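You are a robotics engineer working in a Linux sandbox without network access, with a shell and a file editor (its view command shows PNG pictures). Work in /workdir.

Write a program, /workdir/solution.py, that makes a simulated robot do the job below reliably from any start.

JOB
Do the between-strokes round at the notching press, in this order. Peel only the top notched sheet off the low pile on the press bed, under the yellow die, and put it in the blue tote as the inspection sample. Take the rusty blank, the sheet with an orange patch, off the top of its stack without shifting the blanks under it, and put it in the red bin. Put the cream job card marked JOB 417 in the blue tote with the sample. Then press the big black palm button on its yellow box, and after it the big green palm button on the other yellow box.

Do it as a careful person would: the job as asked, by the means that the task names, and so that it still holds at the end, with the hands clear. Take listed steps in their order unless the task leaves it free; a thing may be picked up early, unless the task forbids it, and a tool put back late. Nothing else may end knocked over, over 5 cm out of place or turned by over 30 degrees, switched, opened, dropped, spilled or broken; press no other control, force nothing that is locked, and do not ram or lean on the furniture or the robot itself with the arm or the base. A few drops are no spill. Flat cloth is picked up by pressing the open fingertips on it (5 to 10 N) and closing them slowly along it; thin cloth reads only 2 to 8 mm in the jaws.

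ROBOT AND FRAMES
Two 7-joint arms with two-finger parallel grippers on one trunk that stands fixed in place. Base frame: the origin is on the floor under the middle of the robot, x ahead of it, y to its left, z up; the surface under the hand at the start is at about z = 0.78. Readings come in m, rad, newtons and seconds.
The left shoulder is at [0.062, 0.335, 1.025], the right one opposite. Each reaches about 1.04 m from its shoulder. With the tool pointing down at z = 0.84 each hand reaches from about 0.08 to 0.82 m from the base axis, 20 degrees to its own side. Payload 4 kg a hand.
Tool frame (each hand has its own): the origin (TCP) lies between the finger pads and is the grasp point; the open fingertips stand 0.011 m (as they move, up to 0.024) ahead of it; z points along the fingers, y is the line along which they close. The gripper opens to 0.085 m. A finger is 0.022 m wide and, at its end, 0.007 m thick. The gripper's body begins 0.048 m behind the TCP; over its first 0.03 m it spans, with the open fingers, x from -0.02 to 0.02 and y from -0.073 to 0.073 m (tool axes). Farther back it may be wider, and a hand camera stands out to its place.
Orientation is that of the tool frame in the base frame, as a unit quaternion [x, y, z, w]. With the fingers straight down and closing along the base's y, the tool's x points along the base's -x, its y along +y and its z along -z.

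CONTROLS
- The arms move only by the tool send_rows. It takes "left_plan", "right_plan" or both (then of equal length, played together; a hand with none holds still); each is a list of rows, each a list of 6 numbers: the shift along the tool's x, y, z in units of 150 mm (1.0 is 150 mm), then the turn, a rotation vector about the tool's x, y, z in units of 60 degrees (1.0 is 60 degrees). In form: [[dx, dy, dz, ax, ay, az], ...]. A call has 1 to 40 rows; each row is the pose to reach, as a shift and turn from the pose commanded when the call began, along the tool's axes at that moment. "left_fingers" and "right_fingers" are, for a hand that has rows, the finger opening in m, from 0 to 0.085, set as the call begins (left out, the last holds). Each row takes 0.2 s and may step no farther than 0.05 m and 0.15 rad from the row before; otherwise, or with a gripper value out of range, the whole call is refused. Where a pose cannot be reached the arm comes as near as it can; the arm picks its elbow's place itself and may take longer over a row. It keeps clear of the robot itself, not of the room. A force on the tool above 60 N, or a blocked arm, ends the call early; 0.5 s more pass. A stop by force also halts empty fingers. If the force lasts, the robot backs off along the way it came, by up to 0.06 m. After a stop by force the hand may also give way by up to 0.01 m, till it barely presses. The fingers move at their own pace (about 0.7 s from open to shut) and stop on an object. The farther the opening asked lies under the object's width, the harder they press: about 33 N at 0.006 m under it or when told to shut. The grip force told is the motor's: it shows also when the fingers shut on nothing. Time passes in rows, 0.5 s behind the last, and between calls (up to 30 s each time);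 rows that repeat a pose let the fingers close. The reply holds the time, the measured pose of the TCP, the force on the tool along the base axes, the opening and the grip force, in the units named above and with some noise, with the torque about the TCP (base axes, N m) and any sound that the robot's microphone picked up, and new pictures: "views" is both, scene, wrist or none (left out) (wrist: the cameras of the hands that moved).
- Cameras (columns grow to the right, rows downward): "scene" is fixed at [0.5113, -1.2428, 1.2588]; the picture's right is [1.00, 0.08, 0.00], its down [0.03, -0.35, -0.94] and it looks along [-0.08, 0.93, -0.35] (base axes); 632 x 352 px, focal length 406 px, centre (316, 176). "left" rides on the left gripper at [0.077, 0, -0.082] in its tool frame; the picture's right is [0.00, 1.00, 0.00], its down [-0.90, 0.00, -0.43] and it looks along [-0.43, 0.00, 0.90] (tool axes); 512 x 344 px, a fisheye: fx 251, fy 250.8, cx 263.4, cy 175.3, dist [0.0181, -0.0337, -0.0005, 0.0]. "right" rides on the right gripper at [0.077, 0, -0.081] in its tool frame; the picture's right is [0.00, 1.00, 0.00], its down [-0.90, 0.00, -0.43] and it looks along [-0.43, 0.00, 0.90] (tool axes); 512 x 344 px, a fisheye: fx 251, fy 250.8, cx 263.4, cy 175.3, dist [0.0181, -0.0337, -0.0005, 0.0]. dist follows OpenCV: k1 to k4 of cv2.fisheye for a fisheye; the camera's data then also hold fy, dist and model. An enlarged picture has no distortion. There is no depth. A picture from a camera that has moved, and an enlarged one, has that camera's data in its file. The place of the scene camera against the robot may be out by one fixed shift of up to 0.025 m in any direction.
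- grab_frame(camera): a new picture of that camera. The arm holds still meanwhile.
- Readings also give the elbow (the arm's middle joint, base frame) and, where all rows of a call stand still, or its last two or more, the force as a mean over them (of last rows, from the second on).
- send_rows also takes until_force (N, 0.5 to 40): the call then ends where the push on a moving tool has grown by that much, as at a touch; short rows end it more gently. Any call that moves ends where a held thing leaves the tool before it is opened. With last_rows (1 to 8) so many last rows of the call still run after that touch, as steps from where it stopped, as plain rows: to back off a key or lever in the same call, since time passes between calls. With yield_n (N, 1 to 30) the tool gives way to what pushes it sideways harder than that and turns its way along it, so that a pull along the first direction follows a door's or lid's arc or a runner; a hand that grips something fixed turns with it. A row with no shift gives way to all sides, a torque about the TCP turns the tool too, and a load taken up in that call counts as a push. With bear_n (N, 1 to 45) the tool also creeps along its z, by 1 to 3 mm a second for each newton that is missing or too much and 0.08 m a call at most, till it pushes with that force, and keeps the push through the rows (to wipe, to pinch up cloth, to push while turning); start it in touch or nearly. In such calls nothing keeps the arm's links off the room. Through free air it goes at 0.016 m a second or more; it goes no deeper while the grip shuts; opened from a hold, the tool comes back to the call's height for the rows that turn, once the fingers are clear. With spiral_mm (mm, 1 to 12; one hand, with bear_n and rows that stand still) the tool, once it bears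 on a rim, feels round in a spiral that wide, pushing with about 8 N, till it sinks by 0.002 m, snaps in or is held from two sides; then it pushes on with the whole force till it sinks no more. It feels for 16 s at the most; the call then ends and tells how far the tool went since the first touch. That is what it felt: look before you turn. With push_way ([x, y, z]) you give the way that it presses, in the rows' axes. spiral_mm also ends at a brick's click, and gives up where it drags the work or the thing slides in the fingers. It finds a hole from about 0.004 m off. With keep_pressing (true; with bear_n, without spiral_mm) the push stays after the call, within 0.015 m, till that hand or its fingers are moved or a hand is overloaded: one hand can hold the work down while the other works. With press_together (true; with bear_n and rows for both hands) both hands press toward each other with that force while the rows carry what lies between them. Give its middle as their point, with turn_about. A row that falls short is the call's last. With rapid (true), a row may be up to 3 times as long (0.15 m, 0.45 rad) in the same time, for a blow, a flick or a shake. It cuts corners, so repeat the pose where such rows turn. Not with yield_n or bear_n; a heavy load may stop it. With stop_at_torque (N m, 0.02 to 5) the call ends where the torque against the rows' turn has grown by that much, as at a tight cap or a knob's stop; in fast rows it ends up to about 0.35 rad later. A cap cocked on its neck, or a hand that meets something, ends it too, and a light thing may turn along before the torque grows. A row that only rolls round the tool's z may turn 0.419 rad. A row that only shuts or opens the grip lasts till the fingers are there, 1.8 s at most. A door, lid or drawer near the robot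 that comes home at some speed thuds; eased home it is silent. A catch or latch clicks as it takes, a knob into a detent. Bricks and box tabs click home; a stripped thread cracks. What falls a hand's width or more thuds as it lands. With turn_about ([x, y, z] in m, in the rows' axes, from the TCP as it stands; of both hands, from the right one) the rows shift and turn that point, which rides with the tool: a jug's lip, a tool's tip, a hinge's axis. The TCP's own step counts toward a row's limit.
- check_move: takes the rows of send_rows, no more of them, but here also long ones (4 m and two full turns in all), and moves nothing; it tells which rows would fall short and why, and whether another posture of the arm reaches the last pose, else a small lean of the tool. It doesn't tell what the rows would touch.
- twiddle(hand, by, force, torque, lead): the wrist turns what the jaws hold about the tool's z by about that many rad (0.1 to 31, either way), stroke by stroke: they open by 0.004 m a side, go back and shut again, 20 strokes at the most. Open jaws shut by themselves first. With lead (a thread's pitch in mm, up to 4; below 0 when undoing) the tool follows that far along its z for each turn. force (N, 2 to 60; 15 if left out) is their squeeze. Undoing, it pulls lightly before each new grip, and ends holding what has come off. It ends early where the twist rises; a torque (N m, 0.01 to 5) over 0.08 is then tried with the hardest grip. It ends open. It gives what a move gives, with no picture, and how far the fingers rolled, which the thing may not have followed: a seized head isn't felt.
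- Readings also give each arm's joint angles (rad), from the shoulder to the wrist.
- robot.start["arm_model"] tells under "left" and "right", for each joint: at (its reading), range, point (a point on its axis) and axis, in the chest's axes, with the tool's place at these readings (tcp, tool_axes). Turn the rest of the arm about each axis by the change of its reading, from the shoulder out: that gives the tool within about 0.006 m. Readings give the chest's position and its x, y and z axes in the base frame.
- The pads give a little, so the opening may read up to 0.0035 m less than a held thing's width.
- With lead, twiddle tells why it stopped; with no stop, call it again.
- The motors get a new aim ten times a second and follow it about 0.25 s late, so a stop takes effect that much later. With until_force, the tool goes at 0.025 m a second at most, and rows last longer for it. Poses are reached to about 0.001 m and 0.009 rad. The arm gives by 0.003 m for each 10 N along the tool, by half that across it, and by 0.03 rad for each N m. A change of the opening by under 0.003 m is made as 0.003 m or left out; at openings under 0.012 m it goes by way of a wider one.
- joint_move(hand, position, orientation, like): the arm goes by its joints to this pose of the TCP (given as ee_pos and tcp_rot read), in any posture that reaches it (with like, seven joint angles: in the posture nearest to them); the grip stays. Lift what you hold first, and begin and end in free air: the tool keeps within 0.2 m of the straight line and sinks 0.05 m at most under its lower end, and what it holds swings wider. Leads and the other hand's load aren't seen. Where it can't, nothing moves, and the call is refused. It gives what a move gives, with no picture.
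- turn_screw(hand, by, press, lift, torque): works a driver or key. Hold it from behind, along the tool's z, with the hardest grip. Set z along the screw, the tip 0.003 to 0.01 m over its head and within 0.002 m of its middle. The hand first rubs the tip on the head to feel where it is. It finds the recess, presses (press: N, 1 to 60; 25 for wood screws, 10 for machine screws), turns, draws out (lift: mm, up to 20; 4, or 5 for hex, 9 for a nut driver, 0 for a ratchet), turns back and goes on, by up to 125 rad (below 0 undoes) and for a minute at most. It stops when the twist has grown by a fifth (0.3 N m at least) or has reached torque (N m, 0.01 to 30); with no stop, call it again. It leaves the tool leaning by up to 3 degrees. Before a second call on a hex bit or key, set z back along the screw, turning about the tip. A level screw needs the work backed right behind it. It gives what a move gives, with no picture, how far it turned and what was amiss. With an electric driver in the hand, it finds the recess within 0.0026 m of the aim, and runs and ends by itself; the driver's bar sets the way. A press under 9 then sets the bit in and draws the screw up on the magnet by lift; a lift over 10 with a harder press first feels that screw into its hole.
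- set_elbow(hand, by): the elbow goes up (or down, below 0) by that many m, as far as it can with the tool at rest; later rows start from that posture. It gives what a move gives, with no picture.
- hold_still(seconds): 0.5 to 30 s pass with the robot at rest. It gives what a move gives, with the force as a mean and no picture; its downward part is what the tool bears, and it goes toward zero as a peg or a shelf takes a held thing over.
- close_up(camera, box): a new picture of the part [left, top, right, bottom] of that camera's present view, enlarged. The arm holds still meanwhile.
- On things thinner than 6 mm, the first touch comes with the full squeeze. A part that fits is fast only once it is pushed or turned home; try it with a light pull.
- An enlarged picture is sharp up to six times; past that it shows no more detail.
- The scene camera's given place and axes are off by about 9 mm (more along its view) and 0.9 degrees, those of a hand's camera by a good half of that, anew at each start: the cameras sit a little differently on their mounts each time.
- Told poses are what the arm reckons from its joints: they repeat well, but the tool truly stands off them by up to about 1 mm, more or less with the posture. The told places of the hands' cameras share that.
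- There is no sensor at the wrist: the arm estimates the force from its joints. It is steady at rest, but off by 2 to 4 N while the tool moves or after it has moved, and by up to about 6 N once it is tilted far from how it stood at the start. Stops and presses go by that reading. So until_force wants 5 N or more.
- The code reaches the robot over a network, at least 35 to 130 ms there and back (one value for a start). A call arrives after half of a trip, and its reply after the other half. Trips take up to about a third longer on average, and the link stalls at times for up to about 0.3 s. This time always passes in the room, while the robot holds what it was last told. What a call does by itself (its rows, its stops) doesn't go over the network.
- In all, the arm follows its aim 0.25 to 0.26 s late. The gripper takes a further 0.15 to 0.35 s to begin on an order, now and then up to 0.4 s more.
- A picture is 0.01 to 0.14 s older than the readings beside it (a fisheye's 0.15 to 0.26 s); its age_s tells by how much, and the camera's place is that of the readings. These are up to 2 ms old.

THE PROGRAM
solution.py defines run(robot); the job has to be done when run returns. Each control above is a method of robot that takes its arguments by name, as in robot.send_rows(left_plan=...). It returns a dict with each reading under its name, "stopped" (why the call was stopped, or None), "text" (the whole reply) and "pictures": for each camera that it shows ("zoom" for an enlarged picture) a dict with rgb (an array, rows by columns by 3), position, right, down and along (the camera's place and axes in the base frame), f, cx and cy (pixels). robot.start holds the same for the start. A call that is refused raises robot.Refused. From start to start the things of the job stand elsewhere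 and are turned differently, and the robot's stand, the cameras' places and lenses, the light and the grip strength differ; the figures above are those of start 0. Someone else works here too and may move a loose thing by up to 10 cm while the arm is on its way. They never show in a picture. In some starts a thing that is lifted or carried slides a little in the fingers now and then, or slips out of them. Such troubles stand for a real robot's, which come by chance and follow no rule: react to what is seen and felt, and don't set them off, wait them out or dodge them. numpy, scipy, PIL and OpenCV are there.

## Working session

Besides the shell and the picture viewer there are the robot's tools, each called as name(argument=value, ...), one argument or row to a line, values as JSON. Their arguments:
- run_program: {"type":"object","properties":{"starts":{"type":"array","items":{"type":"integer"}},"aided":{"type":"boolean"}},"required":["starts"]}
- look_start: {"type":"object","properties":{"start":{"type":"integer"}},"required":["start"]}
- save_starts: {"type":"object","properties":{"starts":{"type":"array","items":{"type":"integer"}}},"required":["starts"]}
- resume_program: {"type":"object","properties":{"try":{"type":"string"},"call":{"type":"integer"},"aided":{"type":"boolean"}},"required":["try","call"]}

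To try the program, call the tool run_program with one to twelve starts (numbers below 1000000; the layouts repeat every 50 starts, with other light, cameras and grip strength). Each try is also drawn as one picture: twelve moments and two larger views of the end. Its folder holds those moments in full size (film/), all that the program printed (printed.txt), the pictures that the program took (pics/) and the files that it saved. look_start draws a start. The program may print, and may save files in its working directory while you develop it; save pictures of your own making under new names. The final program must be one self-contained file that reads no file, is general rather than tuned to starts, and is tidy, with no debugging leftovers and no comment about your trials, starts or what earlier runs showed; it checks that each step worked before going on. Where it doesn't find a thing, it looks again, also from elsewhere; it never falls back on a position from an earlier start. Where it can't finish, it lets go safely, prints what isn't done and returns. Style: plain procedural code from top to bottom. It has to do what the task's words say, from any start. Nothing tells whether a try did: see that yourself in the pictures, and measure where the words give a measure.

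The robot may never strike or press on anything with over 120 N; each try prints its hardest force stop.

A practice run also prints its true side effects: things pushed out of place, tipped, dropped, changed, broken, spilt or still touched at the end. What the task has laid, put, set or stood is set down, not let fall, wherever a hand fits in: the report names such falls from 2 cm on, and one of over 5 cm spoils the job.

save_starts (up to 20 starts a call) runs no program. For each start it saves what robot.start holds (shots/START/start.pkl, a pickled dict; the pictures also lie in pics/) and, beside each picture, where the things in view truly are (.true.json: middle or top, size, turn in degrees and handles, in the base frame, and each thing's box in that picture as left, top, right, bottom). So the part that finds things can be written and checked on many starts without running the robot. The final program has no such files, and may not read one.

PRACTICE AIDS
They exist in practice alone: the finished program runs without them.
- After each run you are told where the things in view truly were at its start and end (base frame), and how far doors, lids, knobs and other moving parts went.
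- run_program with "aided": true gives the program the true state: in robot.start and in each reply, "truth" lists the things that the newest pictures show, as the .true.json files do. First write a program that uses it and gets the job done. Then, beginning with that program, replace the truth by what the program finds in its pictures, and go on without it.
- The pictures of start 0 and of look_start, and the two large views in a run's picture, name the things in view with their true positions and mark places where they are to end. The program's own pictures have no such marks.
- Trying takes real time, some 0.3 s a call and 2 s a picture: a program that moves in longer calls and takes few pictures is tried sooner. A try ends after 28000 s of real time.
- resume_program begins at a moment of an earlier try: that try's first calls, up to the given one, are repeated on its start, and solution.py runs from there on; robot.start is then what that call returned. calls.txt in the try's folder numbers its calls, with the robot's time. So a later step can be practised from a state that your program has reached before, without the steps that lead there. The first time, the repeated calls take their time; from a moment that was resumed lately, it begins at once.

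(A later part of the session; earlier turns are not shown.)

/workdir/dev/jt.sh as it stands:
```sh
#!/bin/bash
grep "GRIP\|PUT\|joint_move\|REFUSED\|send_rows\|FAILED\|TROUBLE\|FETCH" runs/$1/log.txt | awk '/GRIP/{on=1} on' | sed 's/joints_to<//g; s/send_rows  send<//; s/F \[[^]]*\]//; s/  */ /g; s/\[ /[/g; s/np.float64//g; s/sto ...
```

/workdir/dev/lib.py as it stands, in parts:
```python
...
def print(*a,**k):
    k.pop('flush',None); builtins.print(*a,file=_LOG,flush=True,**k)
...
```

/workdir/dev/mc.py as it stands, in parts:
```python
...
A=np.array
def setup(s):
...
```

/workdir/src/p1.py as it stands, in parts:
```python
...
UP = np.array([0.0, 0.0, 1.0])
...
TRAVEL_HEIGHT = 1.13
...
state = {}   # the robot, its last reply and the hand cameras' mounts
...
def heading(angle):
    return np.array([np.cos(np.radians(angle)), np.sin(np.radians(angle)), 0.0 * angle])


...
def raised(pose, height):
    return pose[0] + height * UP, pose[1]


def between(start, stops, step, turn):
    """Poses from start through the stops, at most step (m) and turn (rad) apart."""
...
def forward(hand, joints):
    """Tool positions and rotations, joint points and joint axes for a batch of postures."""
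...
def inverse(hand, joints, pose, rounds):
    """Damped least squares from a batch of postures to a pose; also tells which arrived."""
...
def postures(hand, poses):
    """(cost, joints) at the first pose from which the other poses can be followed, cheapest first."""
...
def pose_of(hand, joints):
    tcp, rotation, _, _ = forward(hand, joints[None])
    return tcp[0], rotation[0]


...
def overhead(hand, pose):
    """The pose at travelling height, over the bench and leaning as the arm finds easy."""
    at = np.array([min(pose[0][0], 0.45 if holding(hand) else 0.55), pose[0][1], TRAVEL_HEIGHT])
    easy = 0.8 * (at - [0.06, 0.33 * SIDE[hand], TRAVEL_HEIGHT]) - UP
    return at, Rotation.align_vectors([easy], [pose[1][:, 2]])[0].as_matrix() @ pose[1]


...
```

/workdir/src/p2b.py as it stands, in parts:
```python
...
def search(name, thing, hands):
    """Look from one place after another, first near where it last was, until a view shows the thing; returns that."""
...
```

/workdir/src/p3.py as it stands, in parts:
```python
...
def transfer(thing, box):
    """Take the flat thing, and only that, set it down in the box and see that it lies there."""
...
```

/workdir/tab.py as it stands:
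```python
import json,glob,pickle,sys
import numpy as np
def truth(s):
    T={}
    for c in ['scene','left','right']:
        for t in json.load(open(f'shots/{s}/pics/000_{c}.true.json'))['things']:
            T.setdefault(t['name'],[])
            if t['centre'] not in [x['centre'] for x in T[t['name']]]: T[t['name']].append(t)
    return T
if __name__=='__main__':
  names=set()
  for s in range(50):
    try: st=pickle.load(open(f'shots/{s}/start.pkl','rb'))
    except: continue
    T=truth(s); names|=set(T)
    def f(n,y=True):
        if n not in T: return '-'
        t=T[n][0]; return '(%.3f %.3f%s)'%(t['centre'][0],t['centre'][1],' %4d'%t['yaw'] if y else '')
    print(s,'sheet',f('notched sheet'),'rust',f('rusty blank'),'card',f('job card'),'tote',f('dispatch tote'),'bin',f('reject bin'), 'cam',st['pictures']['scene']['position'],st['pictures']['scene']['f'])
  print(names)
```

run_program(
  starts=[357,383,375,141,332,328],
  aided=true,
)

```text
start 357: the program ran to its end; ended at 298 s after 132 calls; force stops 0; side effects: none; picture: runs/092_start357/film.png
truly, at the start (base frame, m): notched sheet middle [0.819, -0.103, 0.787], turned -77.0 degrees; dispatch tote middle [0.328, -0.309, 0.84], turned 105.0 degrees; rusty blank middle [0.702, 0.334, 0.88], turned -90.0 degrees; reject bin middle [0.373, 0.321, 0.842], turned 170.0 degrees; job card middle [0.3, 0.019, 0.811], turned -90.0 degrees; black palm button middle [0.535, 0.08, 0.849], slid to -0.0 (shut 0.0, open 0.006); green palm button middle [0.535, -0.3, 0.849], slid to -0.0 (shut 0.0, open 0.006); sanding block middle [0.3, 0.019, 0.795], turned -90.0 degrees; counter reset button middle [0.515, 0.255, 0.852], slid to -0.0 (shut 0.0, open 0.005); mode selector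 middle [0.53, 0.35, 0.854], turned to 0.0 degrees (shut 0.0, open 60.0)
truly, at the end (base frame, m): notched sheet middle [0.351, -0.38, 0.784], turned 105.0 degrees; dispatch tote middle [0.371, -0.376, 0.84], turned 105.0 degrees; rusty blank middle [0.368, 0.322, 0.784], turned -99.0 degrees; reject bin middle [0.373, 0.321, 0.843], turned 170.0 degrees; job card middle [0.3, 0.019, 0.811], turned -90.0 degrees; black palm button middle [0.535, 0.08, 0.849], slid to -0.0 (shut 0.0, open 0.006); green palm button middle [0.535, -0.3, 0.849], slid to -0.0 (shut 0.0, open 0.006); counter reset button middle [0.515, 0.255, 0.852], slid to -0.0 (shut 0.0, open 0.005); mode selector middle [0.53, 0.35, 0.854], turned to 0.0 degrees (shut 0.0, open 60.0); stop button middle [0.52, 0.415, 0.852], slid to -0.0 (shut 0.0, open 0.005); mains isolator middle [0.43, -0.78, 0.863], turned to 90.0 degrees (shut 0.0, open 90.0); start button middle [0.52, 0.465, 0.852], slid to -0.0 (shut 0.0, open 0.005); emergency stop knob middle [0.535, 0.53, 0.869], slid to 0.0 (shut 0.0, open 0.008); steel blank middle [0.702, 0.334, 0.879], turned -91.0 degrees; steel blank middle [0.701, 0.334, 0.879], turned -91.0 degrees; steel blank middle [0.701, 0.334, 0.878], turned -91.0 degrees
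truly, parts that move: black palm button slides from 0 (shut) to 6 (open) mm: -0 at the start, -0 to -0 on the way, -0 at the end; green palm button slides from 0 (shut) to 6 (open) mm: -0 at the start, -0 to -0 on the way, -0 at the end; counter reset button slides from 0 (shut) to 5 (open) mm: -0 at the start, -0 to -0 on the way, -0 at the end; mode selector turns from 0 (shut) to 60 (open) degrees: 0 at the start, 0 to 0 on the way, 0 at the end; stop button slides from 0 (shut) to 5 (open) mm: -0 at the start, -0 to -0 on the way, -0 at the end; emergency stop knob slides from 0 (shut) to 8 (open) mm: 0 at the start, 0 to 0 on the way, 0 at the end; start button slides from 0 (shut) to 5 (open) mm: -0 at the start, -0 to -0 on the way, -0 at the end; mains isolator turns from 0 (shut) to 90 (open) degrees: 90 at the start, 90 to 90 on the way, 90 at the end
both done

start 383: the program ran to its end; ended at 307 s after 131 calls; force stops 0; side effects: none; picture: runs/092_start383/film.png
truly, at the start (base frame, m): notched sheet middle [0.819, -0.103, 0.787], turned -77.0 degrees; dispatch tote middle [0.34, -0.269, 0.84], turned -90.0 degrees; rusty blank middle [0.702, 0.334, 0.88], turned -90.0 degrees; reject bin middle [0.316, 0.37, 0.842], turned 59.0 degrees; job card middle [0.3, 0.061, 0.811], turned -90.0 degrees; black palm button middle [0.535, 0.08, 0.849], slid to -0.0 (shut 0.0, open 0.006); green palm button middle [0.535, -0.3, 0.849], slid to -0.0 (shut 0.0, open 0.006); sanding block middle [0.3, 0.061, 0.795], turned -90.0 degrees; counter reset button middle [0.515, 0.255, 0.852], slid to -0.0 (shut 0.0, open 0.005); mode selector middle [0.53, 0.35, 0.854], turned to 0.0 degrees (shut 0.0, open 60.0)
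truly, at the end (base frame, m): notched sheet middle [0.321, -0.271, 0.784], turned 89.0 degrees; dispatch tote middle [0.34, -0.269, 0.84], turned -90.0 degrees; rusty blank middle [0.312, 0.365, 0.784], turned 149.0 degrees; reject bin middle [0.316, 0.37, 0.843], turned 59.0 degrees; job card middle [0.3, 0.061, 0.811], turned -90.0 degrees; black palm button middle [0.535, 0.08, 0.849], slid to -0.0 (shut 0.0, open 0.006); green palm button middle [0.535, -0.3, 0.849], slid to -0.0 (shut 0.0, open 0.006); mains isolator middle [0.43, -0.78, 0.863], turned to 90.0 degrees (shut 0.0, open 90.0); stop button middle [0.52, 0.415, 0.852], slid to -0.0 (shut 0.0, open 0.005); mode selector middle [0.53, 0.35, 0.854], turned to 0.0 degrees (shut 0.0, open 60.0); start button middle [0.52, 0.465, 0.852], slid to -0.0 (shut 0.0, open 0.005); counter reset button middle [0.515, 0.255, 0.852], slid to -0.0 (shut 0.0, open 0.005); emergency stop knob middle [0.535, 0.53, 0.869], slid to 0.0 (shut 0.0, open 0.008)
truly, parts that move: black palm button slides from 0 (shut) to 6 (open) mm: -0 at the start, -0 to -0 on the way, -0 at the end; green palm button slides from 0 (shut) to 6 (open) mm: -0 at the start, -0 to -0 on the way, -0 at the end; counter reset button slides from 0 (shut) to 5 (open) mm: -0 at the start, -0 to -0 on the way, -0 at the end; mode selector turns from 0 (shut) to 60 (open) degrees: 0 at the start, 0 to 0 on the way, 0 at the end; stop button slides from 0 (shut) to 5 (open) mm: -0 at the start, -0 to -0 on the way, -0 at the end; emergency stop knob slides from 0 (shut) to 8 (open) mm: 0 at the start, 0 to 0 on the way, 0 at the end; start button slides from 0 (shut) to 5 (open) mm: -0 at the start, -0 to -0 on the way, -0 at the end; mains isolator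 turns from 0 (shut) to 90 (open) degrees: 90 at the start, 90 to 90 on the way, 90 at the end
both done

start 375: the program ran to its end; ended at 280 s after 129 calls; force stops 0; side effects: none; picture: runs/092_start375/film.png
truly, at the start (base frame, m): notched sheet middle [0.819, -0.153, 0.787], turned -77.0 degrees; dispatch tote middle [0.34, -0.318, 0.84], turned 167.0 degrees; rusty blank middle [0.702, 0.284, 0.88], turned -90.0 degrees; reject bin middle [0.377, 0.136, 0.843], turned 24.0 degrees; job card middle [0.343, -0.09, 0.811], turned -90.0 degrees; black palm button middle [0.535, 0.03, 0.849], slid to -0.0 (shut 0.0, open 0.006); green palm button middle [0.535, -0.35, 0.849], slid to -0.0 (shut 0.0, open 0.006); counter reset button middle [0.515, 0.205, 0.852], slid to -0.0 (shut 0.0, open 0.005); mode selector middle [0.53, 0.3, 0.854], turned to 0.0 degrees (shut 0.0, open 60.0); sanding block middle [0.343, -0.09, 0.795], turned -90.0 degrees; stop button middle [0.52, 0.365, 0.852], slid to -0.0 (shut 0.0, open 0.005)
truly, at the end (base frame, m): notched sheet middle [0.342, -0.302, 0.784], turned -14.0 degrees; dispatch tote middle [0.34, -0.318, 0.84], turned 167.0 degrees; rusty blank middle [0.38, 0.138, 0.784], turned -66.0 degrees; reject bin middle [0.377, 0.136, 0.843], turned 24.0 degrees; job card middle [0.343, -0.09, 0.811], turned -90.0 degrees; black palm button middle [0.535, 0.03, 0.849], slid to -0.0 (shut 0.0, open 0.006); green palm button middle [0.535, -0.35, 0.849], slid to -0.0 (shut 0.0, open 0.006); counter reset button middle [0.515, 0.205, 0.852], slid to -0.0 (shut 0.0, open 0.005); mode selector middle [0.53, 0.3, 0.854], turned to 0.0 degrees (shut 0.0, open 60.0); mains isolator middle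 [0.43, -0.83, 0.863], turned to 90.0 degrees (shut 0.0, open 90.0); sanding block middle [0.343, -0.09, 0.795], turned -90.0 degrees; stop button middle [0.52, 0.365, 0.852], slid to -0.0 (shut 0.0, open 0.005)
truly, parts that move: black palm button slides from 0 (shut) to 6 (open) mm: -0 at the start, -0 to -0 on the way, -0 at the end; green palm button slides from 0 (shut) to 6 (open) mm: -0 at the start, -0 to -0 on the way, -0 at the end; counter reset button slides from 0 (shut) to 5 (open) mm: -0 at the start, -0 to -0 on the way, -0 at the end; mode selector turns from 0 (shut) to 60 (open) degrees: 0 at the start, 0 to 0 on the way, 0 at the end; stop button slides from 0 (shut) to 5 (open) mm: -0 at the start, -0 to -0 on the way, -0 at the end; start button slides from 0 (shut) to 5 (open) mm: -0 at the start, -0 to -0 on the way, -0 at the end; emergency stop knob slides from 0 (shut) to 8 (open) mm: 0 at the start, 0 to 0 on the way, 0 at the end; mains isolator turns from 0 (shut) to 90 (open) degrees: 90 at the start, 90 to 90 on the way, 90 at the end
both done

start 141: the program ran to its end; ended at 326 s after 151 calls; force stops 0; side effects: none; picture: runs/092_start141/film.png
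truly, at the start (base frame, m): notched sheet middle [0.819, -0.103, 0.787], turned -77.0 degrees; dispatch tote middle [0.461, -0.138, 0.84], turned 180.0 degrees; rusty blank middle [0.702, 0.334, 0.88], turned -90.0 degrees; reject bin middle [0.353, 0.472, 0.842], turned 90.0 degrees; job card middle [0.3, 0.054, 0.811], turned -90.0 degrees; black palm button middle [0.535, 0.08, 0.849], slid to -0.0 (shut 0.0, open 0.006); green palm button middle [0.535, -0.3, 0.849], slid to -0.0 (shut 0.0, open 0.006); counter reset button middle [0.515, 0.255, 0.852], slid to -0.0 (shut 0.0, open 0.005); sanding block middle [0.3, 0.054, 0.795], turned -90.0 degrees; mode selector middle [0.53, 0.35, 0.854], turned to 0.0 degrees (shut 0.0, open 60.0)
truly, at the end (base frame, m): dispatch tote middle [0.461, -0.138, 0.84], turned 180.0 degrees; rusty blank middle [0.352, 0.471, 0.784], turned 0.0 degrees; reject bin middle [0.353, 0.472, 0.843], turned 90.0 degrees; job card middle [0.3, 0.054, 0.811], turned -90.0 degrees; black palm button middle [0.535, 0.08, 0.849], slid to -0.0 (shut 0.0, open 0.006); green palm button middle [0.535, -0.3, 0.849], slid to -0.0 (shut 0.0, open 0.006); emergency stop knob middle [0.535, 0.53, 0.869], slid to 0.0 (shut 0.0, open 0.008); start button middle [0.52, 0.465, 0.852], slid to -0.0 (shut 0.0, open 0.005); stop button middle [0.52, 0.415, 0.852], slid to -0.0 (shut 0.0, open 0.005); mode selector middle [0.53, 0.35, 0.854], turned to 0.0 degrees (shut 0.0, open 60.0); mains isolator middle [0.43, -0.78, 0.863], turned to 90.0 degrees (shut 0.0, open 90.0); counter reset button middle [0.515, 0.255, 0.852], slid to -0.0 (shut 0.0, open 0.005); steel blank middle [0.7, 0.334, 0.879], turned -91.0 degrees; steel blank middle [0.7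, 0.334, 0.879], turned -91.0 degrees; steel blank middle [0.7, 0.334, 0.878], turned -91.0 degrees
truly, parts that move: black palm button slides from 0 (shut) to 6 (open) mm: -0 at the start, -0 to -0 on the way, -0 at the end; green palm button slides from 0 (shut) to 6 (open) mm: -0 at the start, -0 to -0 on the way, -0 at the end; counter reset button slides from 0 (shut) to 5 (open) mm: -0 at the start, -0 to -0 on the way, -0 at the end; mode selector turns from 0 (shut) to 60 (open) degrees: 0 at the start, 0 to 0 on the way, 0 at the end; stop button slides from 0 (shut) to 5 (open) mm: -0 at the start, -0 to -0 on the way, -0 at the end; start button slides from 0 (shut) to 5 (open) mm: -0 at the start, -0 to -0 on the way, -0 at the end; emergency stop knob slides from 0 (shut) to 8 (open) mm: 0 at the start, 0 to 0 on the way, 0 at the end; mains isolator turns from 0 (shut) to 90 (open) degrees: 90 at the start, 90 to 90 on the way, 90 at the end
both done

start 332: the program ran to its end; ended at 268 s after 119 calls; force stops 0; side effects: none; picture: runs/092_start332/film.png
truly, at the start (base frame, m): notched sheet middle [0.819, -0.103, 0.787], turned -77.0 degrees; dispatch tote middle [0.347, -0.556, 0.84], turned 128.0 degrees; rusty blank middle [0.702, 0.334, 0.88], turned -90.0 degrees; reject bin middle [0.368, 0.18, 0.843], turned 9.0 degrees; job card middle [0.3, -0.226, 0.811], turned -90.0 degrees; black palm button middle [0.535, 0.08, 0.849], slid to -0.0 (shut 0.0, open 0.006); green palm button middle [0.535, -0.3, 0.849], slid to -0.0 (shut 0.0, open 0.006); counter reset button middle [0.515, 0.255, 0.852], slid to -0.0 (shut 0.0, open 0.005); mode selector middle [0.53, 0.35, 0.854], turned to 0.0 degrees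 (shut 0.0, open 60.0); sanding block middle [0.3, -0.226, 0.795], turned -90.0 degrees; steel blank middle [0.702, 0.334, 0.879], turned -91.0 degrees; steel blank middle [0.702, 0.334, 0.878], turned -91.0 degrees; steel blank middle [0.701, 0.335, 0.875], turned -92.0 degrees; steel blank middle [0.702, 0.336, 0.876], turned -91.0 degrees
truly, at the end (base frame, m): notched sheet middle [0.33, -0.567, 0.784], turned 128.0 degrees; dispatch tote middle [0.347, -0.556, 0.84], turned 128.0 degrees; rusty blank middle [0.372, 0.175, 0.784], turned -80.0 degrees; reject bin middle [0.368, 0.18, 0.843], turned 9.0 degrees; job card middle [0.3, -0.226, 0.811], turned -90.0 degrees; black palm button middle [0.535, 0.08, 0.849], slid to -0.0 (shut 0.0, open 0.006); green palm button middle [0.535, -0.3, 0.849], slid to -0.0 (shut 0.0, open 0.006); counter reset button middle [0.515, 0.255, 0.852], slid to -0.0 (shut 0.0, open 0.005); mains isolator middle [0.43, -0.78, 0.863], turned to 90.0 degrees (shut 0.0, open 90.0); mode selector middle [0.53, 0.35, 0.854], turned to 0.0 degrees (shut 0.0, open 60.0); stop button middle [0.52, 0.415, 0.852], slid to -0.0 (shut 0.0, open 0.005)
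truly, parts that move: black palm button slides from 0 (shut) to 6 (open) mm: -0 at the start, -0 to -0 on the way, -0 at the end; green palm button slides from 0 (shut) to 6 (open) mm: -0 at the start, -0 to -0 on the way, -0 at the end; counter reset button slides from 0 (shut) to 5 (open) mm: -0 at the start, -0 to -0 on the way, -0 at the end; mode selector turns from 0 (shut) to 60 (open) degrees: 0 at the start, 0 to 0 on the way, 0 at the end; stop button slides from 0 (shut) to 5 (open) mm: -0 at the start, -0 to -0 on the way, -0 at the end; start button slides from 0 (shut) to 5 (open) mm: -0 at the start, -0 to -0 on the way, -0 at the end; emergency stop knob slides from 0 (shut) to 8 (open) mm: 0 at the start, 0 to 0 on the way, 0 at the end; mains isolator turns from 0 (shut) to 90 (open) degrees: 90 at the start, 90 to 90 on the way, 90 at the end
both done

start 328: the program ran to its end; ended at 286 s after 131 calls; force stops 0; side effects: none; picture: runs/092_start328/film.png
truly, at the start (base frame, m): notched sheet middle [0.869, -0.203, 0.787], turned -77.0 degrees; dispatch tote middle [0.402, -0.673, 0.84], turned 63.0 degrees; rusty blank middle [0.752, 0.234, 0.88], turned -90.0 degrees; reject bin middle [0.355, -0.013, 0.843], turned 174.0 degrees; job card middle [0.35, -0.319, 0.811], turned -90.0 degrees; black palm button middle [0.585, -0.02, 0.849], slid to -0.0 (shut 0.0, open 0.006); green palm button middle [0.585, -0.4, 0.849], slid to -0.0 (shut 0.0, open 0.006); counter reset button middle [0.565, 0.155, 0.852], slid to -0.0 (shut 0.0, open 0.005); mode selector middle [0.58, 0.25, 0.854], turned to 0.0 degrees (shut 0.0, open 60.0); sanding block middle [0.35, -0.319, 0.795], turned -90.0 degrees
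truly, at the end (base frame, m): notched sheet middle [0.419, -0.679, 0.784], turned -116.0 degrees; dispatch tote middle [0.402, -0.673, 0.84], turned 63.0 degrees; rusty blank middle [0.358, -0.012, 0.784], turned -95.0 degrees; reject bin middle [0.356, -0.013, 0.843], turned 175.0 degrees; job card middle [0.35, -0.319, 0.811], turned -90.0 degrees; black palm button middle [0.585, -0.02, 0.849], slid to -0.0 (shut 0.0, open 0.006); green palm button middle [0.585, -0.4, 0.849], slid to -0.0 (shut 0.0, open 0.006); counter reset button middle [0.565, 0.155, 0.852], slid to -0.0 (shut 0.0, open 0.005); mains isolator middle [0.48, -0.88, 0.863], turned to 90.0 degrees (shut 0.0, open 90.0)
truly, parts that move: black palm button slides from 0 (shut) to 6 (open) mm: -0 at the start, -0 to -0 on the way, -0 at the end; green palm button slides from 0 (shut) to 6 (open) mm: -0 at the start, -0 to -0 on the way, -0 at the end; counter reset button slides from 0 (shut) to 5 (open) mm: -0 at the start, -0 to -0 on the way, -0 at the end; mode selector turns from 0 (shut) to 60 (open) degrees: 0 at the start, 0 to 0 on the way, 0 at the end; stop button slides from 0 (shut) to 5 (open) mm: -0 at the start, -0 to -0 on the way, -0 at the end; start button slides from 0 (shut) to 5 (open) mm: -0 at the start, -0 to -0 on the way, -0 at the end; emergency stop knob slides from 0 (shut) to 8 (open) mm: 0 at the start, 0 to 0 on the way, 0 at the end; mains isolator turns from 0 (shut) to 90 (open) degrees: 90 at the start, 90 to 90 on the way, 90 at the end
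both done
```

```bash
cd /workdir; for s in 357 383 375 141 332 328; do echo == $s; dev/jt.sh 092_start$s | grep -A9 "pinch_up<transfer.* w 0.000[5-9]" | grep -v "set_down\|^--" | cut -c1-140; done
```

```text
== 357
 69 167.5 r pinch_up<transfer [0.7519 -0.1189 0.859 ] w 0.0009 26.3 [0.14 0.84 -0.32 1.7 2.38 0.38 -0.75] 
 70 169.9 r move<rise [0.7338 -0.1237 1.0177] w 0.0009 26.6 [0.73 0.56 0.6 1.65 2.13 -0.24 -0.81] 
 71 170.8 r move<rise [0.7324 -0.1237 1.0194] w 0.0009 26.6 [0.72 0.55 0.58 1.66 2.12 -0.21 -0.79] 
 REFUSED joint_move it found no way there; nothing moved
 REFUSED joint_move it found no way there; nothing moved
 72 173.2 r joint_move joints_to [0.7622 -0.1615 1.1339] w 0.0009 26.8 [0.6 0.43 0.36 1.64 1.65 0.15 -0.3 ] 
 73 175.7 r joint_move joints_to [0.719 -0.2248 1.1655] w 0.0009 26.5 [0.51 0.3 0.19 1.62 1.06 0.47 0.28] 
 74 179.7 r joint_move rise [0.4496 -0.1237 1.1294] w 0.0009 26.9 [0.29 0.07 -0.21 1.58 0.02 1.16 1.32] 
PUT 1 62 True [2.62, 2.82, 3.75, 3.95, 4.18, 5.02]
 75 188.4 r joint_move travel<hover [0.3065 -0.314 1.1696] w 0.0009 26.6 [0.17 -0.03 0.07 1.51 0.03 1.84 -1.4 ] 
114 260.1 l pinch_up<transfer [0.6354 0.2964 0.9458] w 0.0009 26.6 [-0.27 0.48 -0.48 2.18 -0.59 -0.49 -0.96] 
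115 263.6 l move<rise [0.6359 0.2956 1.1068] w 0.0009 26.3 [1.1 0.22 1.2 1.95 -0.85 0.27 -0.84] 
116 268.6 l joint_move rise<carry [0.45 0.2964 1.13 ] w 0.0009 26.3 [0.01 -0.03 -0.06 1.66 -0. 1.21 -1.64] 
PUT 3 78 True [2.15, 2.91, 3.11, 3.2, 3.21, 3.88, 3.89, 4.09]
117 270.4 l joint_move travel<hover [0.3708 0.2822 1.1702] w 0.0009 26.4 [0.04 -0.12 -0.09 1.59 -0.01 1.5 -1.56] 
120 276.8 l joint_move look_from<search [0.3194 0.3203 1.1703] w 0.0009 26.2 [0.09 -0.25 0.03 1.68 0.02 1.54 -0.06] 
123 283.2 l joint_move travel<hover [0.3722 0.283 1.1695] w 0.0009 26.4 [0.05 -0.12 -0.08 1.59 -0.01 1.5 -1.53] 
== 383
 70 172.2 r pinch_up<transfer [0.7543 -0.1178 0.8574] w 0.0009 17.7 [0.19 0.84 -0.24 1.7 2.46 0.34 -0.87] 
 71 174.4 r move<rise [0.7352 -0.1221 1.0182] w 0.0009 17.7 [0.67 0.55 0.51 1.65 2.24 -0.2 -0.88] 
 REFUSED joint_move it found no way there; nothing moved
 REFUSED joint_move it found no way there; nothing moved
 REFUSED joint_move it found no way there; nothing moved
 72 176.6 r joint_move joints_to [0.76 -0.129 1.0866] w 0.0009 17.9 [0.61 0.48 0.4 1.64 1.96 -0.03 -0.6 ] 
 73 178.0 r joint_move joints_to [0.7659 -0.1579 1.1408] w 0.0009 17.6 [0.56 0.42 0.3 1.63 1.72 0.15 -0.36] 
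 74 180.8 r joint_move joints_to [0.7231 -0.224 1.1753] w 0.0009 18.0 [0.49 0.3 0.15 1.62 1.14 0.48 0.21] 
 75 185.1 r joint_move rise [0.4498 -0.1217 1.1303] w 0.0009 17.9 [0.32 0.06 -0.18 1.58 0.02 1.16 1.32] 
PUT 3 62 True [2.62, 2.82, 3.4, 3.7, 3.9, 4.31]
116 273.6 l pinch_up<transfer [0.6396 0.2967 0.9466] w 0.0009 18.1 [-0.21 0.48 -0.42 2.17 -0.58 -0.48 -1. ] 
117 276.9 l move<rise [0.6396 0.2961 1.1072] w 0.0009 17.9 [1.1 0.23 1.21 1.95 -0.89 0.26 -0.83] 
118 282.2 l joint_move rise<carry [0.4496 0.2968 1.1298] w 0.0009 17.7 [0.04 -0.04 -0.03 1.67 -0. 1.2 -1.66] 
PUT 1 70 True [2.67, 2.87, 2.87, 3.6, 3.8, 4.08, 4.91, 5.76]
119 290.4 l joint_move travel<hover [0.2794 0.3812 1.1705] w 0.0009 18.0 [-0.26 -0.11 0.1 1.58 -0.1 1.81 0.89] 
== 375
 76 175.6 r pinch_up<transfer [0.7537 -0.1707 0.8581] w 0.0009 18.8 [-0.14 0.9 -0.6 1.74 -0.77 -0.48 -0.52] 
 77 178.4 r move<rise [0.736 -0.1755 1.0175] w 0.0009 18.8 [-0.12 0.55 -0.53 1.67 -1.84 -0.29 0.4 ] 
 78 179.5 r move<rise [0.7338 -0.1755 1.0185] w 0.0009 18.8 [-0.1 0.54 -0.5 1.69 -1.8 -0.26 0.35] 
 REFUSED joint_move it found no way there; nothing moved
 REFUSED joint_move it found no way there; nothing moved
 REFUSED joint_move it found no way there; nothing moved
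 79 181.4 r joint_move joints_to [0.7338 -0.1193 1.0794] w 0.0009 18.5 [-0.02 0.47 -0.41 1.68 -1.57 -0.07 0.08] 
 80 182.9 r joint_move joints_to [0.7099 -0.0649 1.1242] w 0.0009 19.0 [0.02 0.41 -0.37 1.68 -1.44 0.1 -0.08] 
 81 185.1 r joint_move joints_to [0.6142 -0.0038 1.1529] w 0.0009 18.6 [0.15 0.28 -0.24 1.66 -0.9 0.46 -0.68] 
 82 189.0 r joint_move rise [0.4502 -0.1758 1.1306] w 0.0009 18.6 [0.39 0.01 0.02 1.62 -0.01 1.18 -1.7 ] 
114 253.2 l pinch_up<transfer [0.6372 0.2455 0.9464] w 0.0009 18.3 [0.03 0.46 -0.27 2.15 2.5 0.47 -1.05] 
115 256.9 l move<rise [0.6366 0.2458 1.1068] w 0.0009 18.5 [0.1 0.15 -0.16 1.91 0.88 0.26 0.58] 
116 260.9 l joint_move rise<carry [0.4497 0.2446 1.1298] w 0.0009 18.8 [0.04 -0.02 -0.17 1.65 0. 1.2 1.41] 
PUT 3 70 True [1.98, 2.18, 2.66, 2.86, 3.39, 3.74, 3.94, 4.79]
117 264.6 l joint_move travel<hover [0.3986 0.1029 1.1704] w 0.0009 19.2 [0.66 0.17 -0.05 1.29 0.16 1.61 0.45] 
== 141
 85 192.4 r pinch_up<transfer [0.7732 -0.1442 0.8657] w 0.0008 35.3 [-0.18 1.3 -0.11 0.81 1.99 -1.33 -0.24] 
 86 198.3 r move<rise [0.4511 -0.1506 1.1313] w 0.0008 35.4 [1.65 0.5 1.92 1.63 2.45 -1.43 -0.8 ] 
 87 199.3 r move<rise [0.4502 -0.1478 1.1297] w 0.0008 35.1 [1.66 0.51 1.92 1.63 2.46 -1.43 -0.81] 
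PUT 1 66 True [3.81]
 REFUSED joint_move it found no way there; nothing moved
 88 204.2 r joint_move travel [0.6135 -0.033 1.1564] w 0.0008 35.9 [1.03 0.2 0.72 1.84 1.82 -0.28 -1.15] 
 REFUSED joint_move it found no way there; nothing moved
 89 206.7 r joint_move joints_to [0.5809 -0.0779 1.1879] w 0.0008 34.9 [0.77 0.04 0.16 1.95 1.49 0.3 -1.3 ] 
 90 209.1 r joint_move joints_to [0.4683 -0.1587 1.1695] w 0.0008 35.2 [0.51 -0.11 -0.39 2.06 1.17 0.88 -1.47] 
 93 214.2 r joint_move look_from<search [0.4136 -0.1367 1.1704] w 0.0008 35.5 [0.52 0.11 -0.07 1.36 0.11 1.53 -0.58] 
136 299.1 l pinch_up<transfer [0.6406 0.2948 0.9462] w 0.0008 35.7 [0.64 0.51 0.71 2.2 0.44 -0.44 0.9 ] 
137 301.1 l move<rise [0.6413 0.294 1.1073] w 0.0008 35.5 [0.19 0.14 0.09 1.92 0.51 0.19 0.99] 
138 302.0 l move<rise [0.6406 0.2952 1.1054] w 0.0008 35.3 [0.19 0.14 0.09 1.92 0.51 0.18 0.99] 
139 305.8 l joint_move rise<carry [0.4495 0.2948 1.1305] w 0.0008 35.5 [0.13 -0.04 0.04 1.67 0. 1.2 1.48] 
PUT 3 70 True [2.0, 2.2, 2.64, 2.84, 3.46, 3.66, 4.59, 5.81]
140 310.1 l joint_move travel<hover [0.3909 0.479 1.1703] w 0.0008 35.2 [-0.22 0.07 0.07 1.4 0.16 1.62 0.3 ] 
== 332
 68 167.9 r pinch_up<transfer [0.7527 -0.1168 0.8593] w 0.0007 36.7 [0.13 0.84 -0.3 1.7 2.44 0.34 -0.79] 
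 69 170.1 r move<rise [0.7339 -0.1207 1.0174] w 0.0007 36.7 [0.63 0.54 0.47 1.64 2.26 -0.22 -0.87] 
 70 171.1 r move<rise [0.7332 -0.1215 1.0188] w 0.0007 36.0 [0.61 0.53 0.44 1.65 2.24 -0.19 -0.84] 
 REFUSED joint_move it found no way there; nothing moved
 REFUSED joint_move it found no way there; nothing moved
 71 173.6 r joint_move joints_to [0.7648 -0.1582 1.1432] w 0.0007 36.2 [0.53 0.42 0.27 1.64 1.73 0.15 -0.34] 
 72 176.2 r joint_move joints_to [0.7215 -0.2229 1.1776] w 0.0007 35.9 [0.46 0.3 0.12 1.62 1.14 0.48 0.24] 
 73 180.4 r joint_move rise [0.4499 -0.1212 1.1297] w 0.0007 36.3 [0.27 0.07 -0.23 1.58 0.02 1.16 1.34] 
PUT 1 62 True [2.1, 2.3, 2.87, 3.07, 4.02, 4.19, 4.22, 4.26]
 74 186.0 r joint_move travel<hover [0.3298 -0.5702 1.1701] w 0.0007 35.9 [-0.44 0.15 0.19 1.32 0.14 1.73 -0.27] 
105 242.5 l pinch_up<transfer [0.6342 0.2988 0.9467] w 0.0007 36.7 [-0.31 0.49 -0.53 2.18 -0.6 -0.5 -0.94] 
106 245.7 l move<rise [0.634 0.2986 1.1066] w 0.0007 36.2 [1.09 0.2 1.18 1.96 -0.85 0.24 -0.83] 
107 250.7 l joint_move rise<carry [0.4498 0.2981 1.1302] w 0.0007 36.3 [0.05 -0.04 -0.03 1.67 -0. 1.2 -1.64] 
PUT 3 78 True [2.23, 2.38, 2.8, 3.0, 3.14, 3.17, 3.9, 4.1]
108 253.6 l joint_move travel<hover [0.3802 0.1455 1.1703] w 0.0007 36.1 [0.56 0.04 -0.07 1.44 0.12 1.54 -2.34] 
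== 328
 78 178.7 r pinch_up<transfer [0.8032 -0.2188 0.8584] w 0.0008 17.4 [-0.23 0.95 -0.58 1.59 -0.84 -0.3 -0.33] 
 79 181.0 r move<rise [0.7839 -0.2231 1.0176] w 0.0008 18.1 [0.27 0.58 0.27 1.54 -0.99 0.29 -0.59] 
 80 185.4 r joint_move rise<carry [0.4502 -0.2239 1.1298] w 0.0008 18.2 [0.22 -0.01 -0.04 1.64 -0. 1.2 -1.59] 
PUT 3 62 True [2.03, 2.09, 2.99, 3.12, 4.06, 4.26, 5.13, 5.33]
 81 188.1 r joint_move travel<hover [0.4205 -0.6816 1.1702] w 0.0008 17.7 [-0.5 0.36 0.52 1.07 -0.25 1.6 -1.13] 
119 260.8 l pinch_up<transfer [0.6869 0.1967 0.9462] w 0.0008 18.2 [0.22 0.55 -0.16 1.96 2.22 0.43 -0.86] 
120 263.3 l move<rise [0.6862 0.1965 1.1062] w 0.0008 17.8 [0.15 0.3 -0.24 1.72 1.02 0.41 0.41] 
121 267.4 l joint_move rise<carry [0.45 0.1957 1.1301] w 0.0008 17.8 [0.25 0. -0.08 1.64 0. 1.18 1.28] 
PUT 1 70 True [2.12, 2.31, 3.18, 3.22, 3.25, 3.45, 4.84, 5.04]
122 270.1 l joint_move travel<hover [0.3584 -0.0495 1.1695] w 0.0008 17.8 [0.82 0.35 -0.27 1.07 0.24 1.63 0.62] 
```

```bash
cd /workdir; cat > dev/gl.py <<'E'
import sys,re,glob
args=sys.argv[1:]; sys.argv=['x','src','0','0']
exec(open('/workdir/dev/mc.py').read())
setup(7)
cases=[]
for f in sorted(glob.glob('runs/09[12]_*/log.txt')):
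    for l in open(f):
        m=re.search(r' ([lr]) send_rows +send<pinch_up<transfer.* w 0.000[5-9] [\d.]+ \[([^]]*)\]',l)
        if m: cases.append(({'l':'left','r':'right'}[m[1]],A(m[2].split(),float)))
def load(tcp,rot): return np.stack([tcp+rot@[s*0.0925,0,0.11] for s in (-1,1)],1)
seen=[]
for hand,q in cases:
    if any(h==hand and np.abs(q-p).max()<0.15 for h,p in seen): continue
    seen.append((hand,q))
    now=pose_of(hand,q); back=-heading(13)*0.02*(hand=='right')
    clear=now[0]+back+0.05*UP,now[1]
    q=inverse(hand,q[None],clear,10)[0][0]
    state['reply'][hand+'_joint angles']=q; state['reply'][hand+'_width']=0.0008
    high=raised(clear,np.clip(TRAVEL_HEIGHT-clear[0][2],0,0.11)); over=overhead(hand,high)
    goal=postures(hand,[over])[0][1]
    print(hand,q,'->',goal)
    for name,stops,step in (('direct',[over],1),('high,over',[high,over],1),('0.2',[high,over],0.2),('0.11',[high,over],0.115),('0.06',[high,over],0.06)):
        poses=between(clear,stops,step,1)
        ref=between(clear,[high,over],0.005,1); ref=load(A([p[0] for p in ref]),A([p[1] for p in ref]))
        d=np.cumsum([np.linalg.norm(b[0]-a[0]) for a,b in zip([clear]+poses,poses)]); d/=d[-1]
        way=[q]; ok=True
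        for i,(share,pose) in enumerate(zip(d,poses)):
            seed=way[-1]+(goal-way[-1])*(share-(d[i-1] if i else 0))/(1-(d[i-1] if i else 0))
            j,a=inverse(hand,seed[None],pose,15); way.append(j[0]); ok&=a[0]
        path=np.vstack([np.linspace(a,b,12) for a,b in zip(way,way[1:])]); t,r,_,_=forward(hand,path); L=load(t,r)
        dev=np.linalg.norm(L[:,None]-ref[None],axis=-1).max(-1).min(1).max()
        print('   %-10s n=%d ok=%d dev %.3f xmax +%.3f zmin %+.3f minpitch %.0f'%(name,len(poses),ok,dev,L[...,0].max()-ref[...,0].max(),L[...,2].min()-ref[...,2].min(),np.degrees(np.arcsin(-r[:,2,2])).min()),' '.join('(%.1f %.1f %.1f)'%(w[2],w[4],w[5]) for w in way))
E
python3 dev/gl.py
```

```text
[]
right [ 0.239  0.695 -0.163  1.752  2.331  0.263 -0.792] -> [ 0.444  0.062 -0.045  1.582  0.002  1.158  1.335]
   direct     n=1 ok=1 dev 0.188 xmax +0.015 zmin -0.005 minpitch 31 (-0.2 2.3 0.3) (-0.0 0.0 1.2)
   high,over  n=2 ok=1 dev 0.086 xmax +0.008 zmin -0.005 minpitch 39 (-0.2 2.3 0.3) (-0.4 1.2 0.3) (-0.0 0.0 1.2)
   0.2        n=3 ok=1 dev 0.034 xmax +0.008 zmin -0.005 minpitch 39 (-0.2 2.3 0.3) (-0.4 1.2 0.3) (-0.4 0.3 0.7) (-0.0 0.0 1.2)
   0.11       n=4 ok=1 dev 0.019 xmax +0.008 zmin -0.005 minpitch 39 (-0.2 2.3 0.3) (-0.4 1.2 0.3) (-0.5 0.6 0.5) (-0.3 0.2 0.8) (-0.0 0.0 1.2)
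   0.06       n=8 ok=1 dev 0.009 xmax +0.006 zmin -0.005 minpitch 39 (-0.2 2.3 0.3) (-0.0 1.8 0.1) (-0.3 1.2 0.3) (-0.4 0.8 0.4) (-0.5 0.5 0.5) (-0.4 0.3 0.7) (-0.3 0.2 0.8) (-0.2 0.1 1.0) (-0.0 0.0 1.2)
left [-0.3    0.363 -0.479  2.111 -0.779 -0.309 -0.785] -> [ 0.049 -0.035 -0.018  1.669 -0.002  1.205 -1.634]
   direct     n=1 ok=1 dev 0.139 xmax +0.005 zmin -0.005 minpitch 38 (-0.5 -0.8 -0.3) (-0.0 -0.0 1.2)
   high,over  n=2 ok=1 dev 0.041 xmax +0.019 zmin -0.005 minpitch 36 (-0.5 -0.8 -0.3) (0.3 0.0 0.2) (-0.0 -0.0 1.2)
   0.2        n=2 ok=1 dev 0.041 xmax +0.019 zmin -0.005 minpitch 36 (-0.5 -0.8 -0.3) (0.3 0.0 0.2) (-0.0 -0.0 1.2)
   0.11       n=3 ok=1 dev 0.041 xmax +0.019 zmin -0.005 minpitch 36 (-0.5 -0.8 -0.3) (0.3 0.0 0.2) (0.1 0.0 0.7) (-0.0 -0.0 1.2)
   0.06       n=6 ok=1 dev 0.013 xmax +0.005 zmin -0.005 minpitch 37 (-0.5 -0.8 -0.3) (0.2 -0.8 -0.0) (0.5 -0.2 0.2) (0.4 0.0 0.5) (0.3 0.0 0.7) (0.1 0.0 1.0) (-0.0 -0.0 1.2)
right [ 0.008  0.641 -0.039  1.526 -0.873  1.102  0.776] -> [ 0.521  0.086 -0.019  1.558  0.001  1.148 -0.308]
   direct     n=1 ok=1 dev 0.091 xmax +-0.000 zmin -0.005 minpitch 45 (-0.0 -0.9 1.1) (-0.0 0.0 1.1)
   high,over  n=2 ok=1 dev 0.045 xmax +0.003 zmin -0.005 minpitch 45 (-0.0 -0.9 1.1) (-0.1 -0.8 1.3) (-0.0 0.0 1.1)
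   0.2        n=2 ok=1 dev 0.045 xmax +0.003 zmin -0.005 minpitch 45 (-0.0 -0.9 1.1) (-0.1 -0.8 1.3) (-0.0 0.0 1.1)
   0.11       n=3 ok=1 dev 0.015 xmax +0.003 zmin -0.005 minpitch 45 (-0.0 -0.9 1.1) (-0.1 -0.8 1.3) (-0.0 -0.5 1.1) (-0.0 0.0 1.1)
   0.06       n=5 ok=1 dev 0.007 xmax +0.001 zmin -0.005 minpitch 45 (-0.0 -0.9 1.1) (-0.1 -0.8 1.2) (-0.1 -0.8 1.3) (-0.1 -0.6 1.2) (-0.0 -0.3 1.1) (-0.0 0.0 1.1)
left [ 0.52   0.345  0.541  2.139  0.45  -0.245  0.994] -> [ 0.101 -0.036  0.018  1.669 -0.001  1.204  1.506]
   direct     n=1 ok=1 dev 0.098 xmax +-0.000 zmin -0.005 minpitch 37 (0.5 0.5 -0.2) (0.0 -0.0 1.2)
   high,over  n=2 ok=1 dev 0.024 xmax +0.008 zmin -0.005 minpitch 37 (0.5 0.5 -0.2) (0.2 0.2 0.2) (0.0 -0.0 1.2)
   0.2        n=2 ok=1 dev 0.024 xmax +0.008 zmin -0.005 minpitch 37 (0.5 0.5 -0.2) (0.2 0.2 0.2) (0.0 -0.0 1.2)
   0.11       n=3 ok=1 dev 0.012 xmax +0.008 zmin -0.005 minpitch 37 (0.5 0.5 -0.2) (0.2 0.2 0.2) (0.1 0.1 0.7) (0.0 -0.0 1.2)
   0.06       n=6 ok=1 dev 0.005 xmax +0.001 zmin -0.005 minpitch 37 (0.5 0.5 -0.2) (0.3 0.4 -0.0) (0.2 0.2 0.2) (0.1 0.1 0.5) (0.1 0.1 0.7) (0.0 0.0 1.0) (0.0 -0.0 1.2)
right [-0.165  0.773 -0.607  1.791 -0.927 -0.382 -0.401] -> [ 0.352  0.022 -0.031  1.619 -0.001  1.176 -1.696]
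   direct     n=1 ok=1 dev 0.177 xmax +-0.000 zmin -0.005 minpitch 39 (-0.6 -0.9 -0.4) (-0.0 -0.0 1.2)
   high,over  n=2 ok=1 dev 0.091 xmax +0.009 zmin -0.005 minpitch 41 (-0.6 -0.9 -0.4) (0.2 -0.7 0.1) (-0.0 -0.0 1.2)
   0.2        n=3 ok=1 dev 0.036 xmax +0.009 zmin -0.005 minpitch 41 (-0.6 -0.9 -0.4) (0.2 -0.7 0.1) (0.2 -0.1 0.6) (-0.0 -0.0 1.2)
   0.11       n=4 ok=1 dev 0.018 xmax +0.009 zmin -0.005 minpitch 41 (-0.6 -0.9 -0.4) (0.2 -0.7 0.1) (0.3 -0.2 0.5) (0.2 -0.0 0.8) (-0.0 -0.0 1.2)
   0.06       n=8 ok=1 dev 0.006 xmax +0.003 zmin -0.005 minpitch 41 (-0.6 -0.9 -0.4) (-0.2 -1.0 -0.1) (0.2 -0.8 0.1) (0.4 -0.5 0.3) (0.4 -0.3 0.5) (0.3 -0.1 0.6) (0.2 -0.0 0.8) (0.1 -0.0 1.0) (-0.0 -0.0 1.2)
left [ 0.147  0.334 -0.117  2.093  2.266  0.307 -0.85 ] -> [ 0.189 -0.022 -0.009  1.658 -0.002  1.198  1.394]
   direct     n=1 ok=1 dev 0.218 xmax +0.040 zmin -0.005 minpitch 29 (-0.1 2.3 0.3) (-0.0 -0.0 1.2)
   high,over  n=2 ok=1 dev 0.082 xmax +0.011 zmin -0.005 minpitch 36 (-0.1 2.3 0.3) (-0.2 1.0 0.3) (-0.0 -0.0 1.2)
   0.2        n=2 ok=1 dev 0.082 xmax +0.011 zmin -0.005 minpitch 36 (-0.1 2.3 0.3) (-0.2 1.0 0.3) (-0.0 -0.0 1.2)
   0.11       n=3 ok=1 dev 0.036 xmax +0.011 zmin -0.005 minpitch 36 (-0.1 2.3 0.3) (-0.2 1.0 0.3) (-0.2 0.2 0.7) (-0.0 -0.0 1.2)
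   0.06       n=6 ok=1 dev 0.013 xmax +0.005 zmin -0.005 minpitch 36 (-0.1 2.3 0.3) (-0.1 1.6 0.2) (-0.2 0.9 0.3) (-0.2 0.4 0.5) (-0.2 0.2 0.7) (-0.1 0.1 1.0) (-0.0 -0.0 1.2)
right [-0.199  1.172 -0.115  0.942  1.991 -1.331 -0.236] -> [ 0.459  0.04   0.022  1.602 -0.003  1.167  1.648]
   direct     n=2 ok=1 dev 0.251 xmax +0.195 zmin -0.005 minpitch 9 (-0.1 2.0 -1.3) (-1.7 0.9 1.0) (0.0 -0.0 1.2)
   high,over  n=3 ok=1 dev 0.378 xmax +0.050 zmin -0.005 minpitch 12 (-0.1 2.0 -1.3) (-0.1 2.0 -1.4) (-0.4 2.6 -1.0) (0.0 -0.0 1.2)
   0.2        n=3 ok=1 dev 0.378 xmax +0.050 zmin -0.005 minpitch 12 (-0.1 2.0 -1.3) (-0.1 2.0 -1.4) (-0.4 2.6 -1.0) (0.0 -0.0 1.2)
   0.11       n=4 ok=1 dev 0.250 xmax +0.118 zmin -0.005 minpitch 15 (-0.1 2.0 -1.3) (-0.1 2.0 -1.4) (0.0 2.2 -1.2) (-1.6 0.6 1.0) (0.0 -0.0 1.2)
   0.06       n=8 ok=1 dev 0.416 xmax +0.035 zmin -0.005 minpitch 10 (-0.1 2.0 -1.3) (-0.1 2.0 -1.4) (-0.0 1.9 -1.4) (0.1 2.0 -1.3) (0.2 2.1 -1.2) (0.2 2.3 -1.1) (0.3 2.5 -1.1) (0.2 -0.3 1.1) (0.0 -0.0 1.2)
right [-0.207  0.803 -0.506  1.646 -0.961 -0.213 -0.296] -> [ 0.278 -0.011  0.016  1.649 -0.001  1.192 -1.59 ]
   direct     n=1 ok=1 dev 0.165 xmax +-0.000 zmin -0.005 minpitch 39 (-0.5 -1.0 -0.2) (0.0 -0.0 1.2)
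   high,over  n=2 ok=1 dev 0.085 xmax +0.009 zmin -0.005 minpitch 40 (-0.5 -1.0 -0.2) (0.1 -0.7 0.2) (0.0 -0.0 1.2)
   0.2        n=3 ok=1 dev 0.030 xmax +0.009 zmin -0.005 minpitch 40 (-0.5 -1.0 -0.2) (0.1 -0.7 0.2) (0.2 -0.2 0.7) (0.0 -0.0 1.2)
   0.11       n=5 ok=1 dev 0.014 xmax +0.009 zmin -0.005 minpitch 40 (-0.5 -1.0 -0.2) (0.1 -0.7 0.2) (0.2 -0.4 0.4) (0.2 -0.2 0.7) (0.1 -0.0 0.9) (0.0 -0.0 1.2)
   0.06       n=8 ok=1 dev 0.005 xmax +0.002 zmin -0.005 minpitch 40 (-0.5 -1.0 -0.2) (-0.1 -0.9 0.0) (0.1 -0.8 0.2) (0.2 -0.5 0.4) (0.3 -0.3 0.5) (0.2 -0.2 0.7) (0.2 -0.1 0.8) (0.1 -0.0 1.0) (0.0 -0.0 1.2)
left [ 0.334  0.444 -0.001  1.911  1.93   0.288 -0.591] -> [ 0.335  0.002  0.014  1.636 -0.002  1.185  1.286]
   direct     n=1 ok=1 dev 0.168 xmax +0.021 zmin -0.005 minpitch 33 (-0.0 1.9 0.3) (0.0 -0.0 1.2)
   high,over  n=2 ok=1 dev 0.070 xmax +0.013 zmin -0.005 minpitch 36 (-0.0 1.9 0.3) (-0.2 1.0 0.4) (0.0 -0.0 1.2)
   0.2        n=3 ok=1 dev 0.028 xmax +0.013 zmin -0.005 minpitch 36 (-0.0 1.9 0.3) (-0.2 1.0 0.4) (-0.1 0.2 0.8) (0.0 -0.0 1.2)
   0.11       n=4 ok=1 dev 0.020 xmax +0.013 zmin -0.005 minpitch 36 (-0.0 1.9 0.3) (-0.2 1.0 0.4) (-0.2 0.4 0.6) (-0.1 0.1 0.9) (0.0 -0.0 1.2)
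   0.06       n=6 ok=1 dev 0.008 xmax +0.003 zmin -0.005 minpitch 37 (-0.0 1.9 0.3) (-0.1 1.4 0.3) (-0.2 1.0 0.4) (-0.2 0.5 0.6) (-0.2 0.2 0.8) (-0.1 0.1 1.0) (0.0 -0.0 1.2)
```

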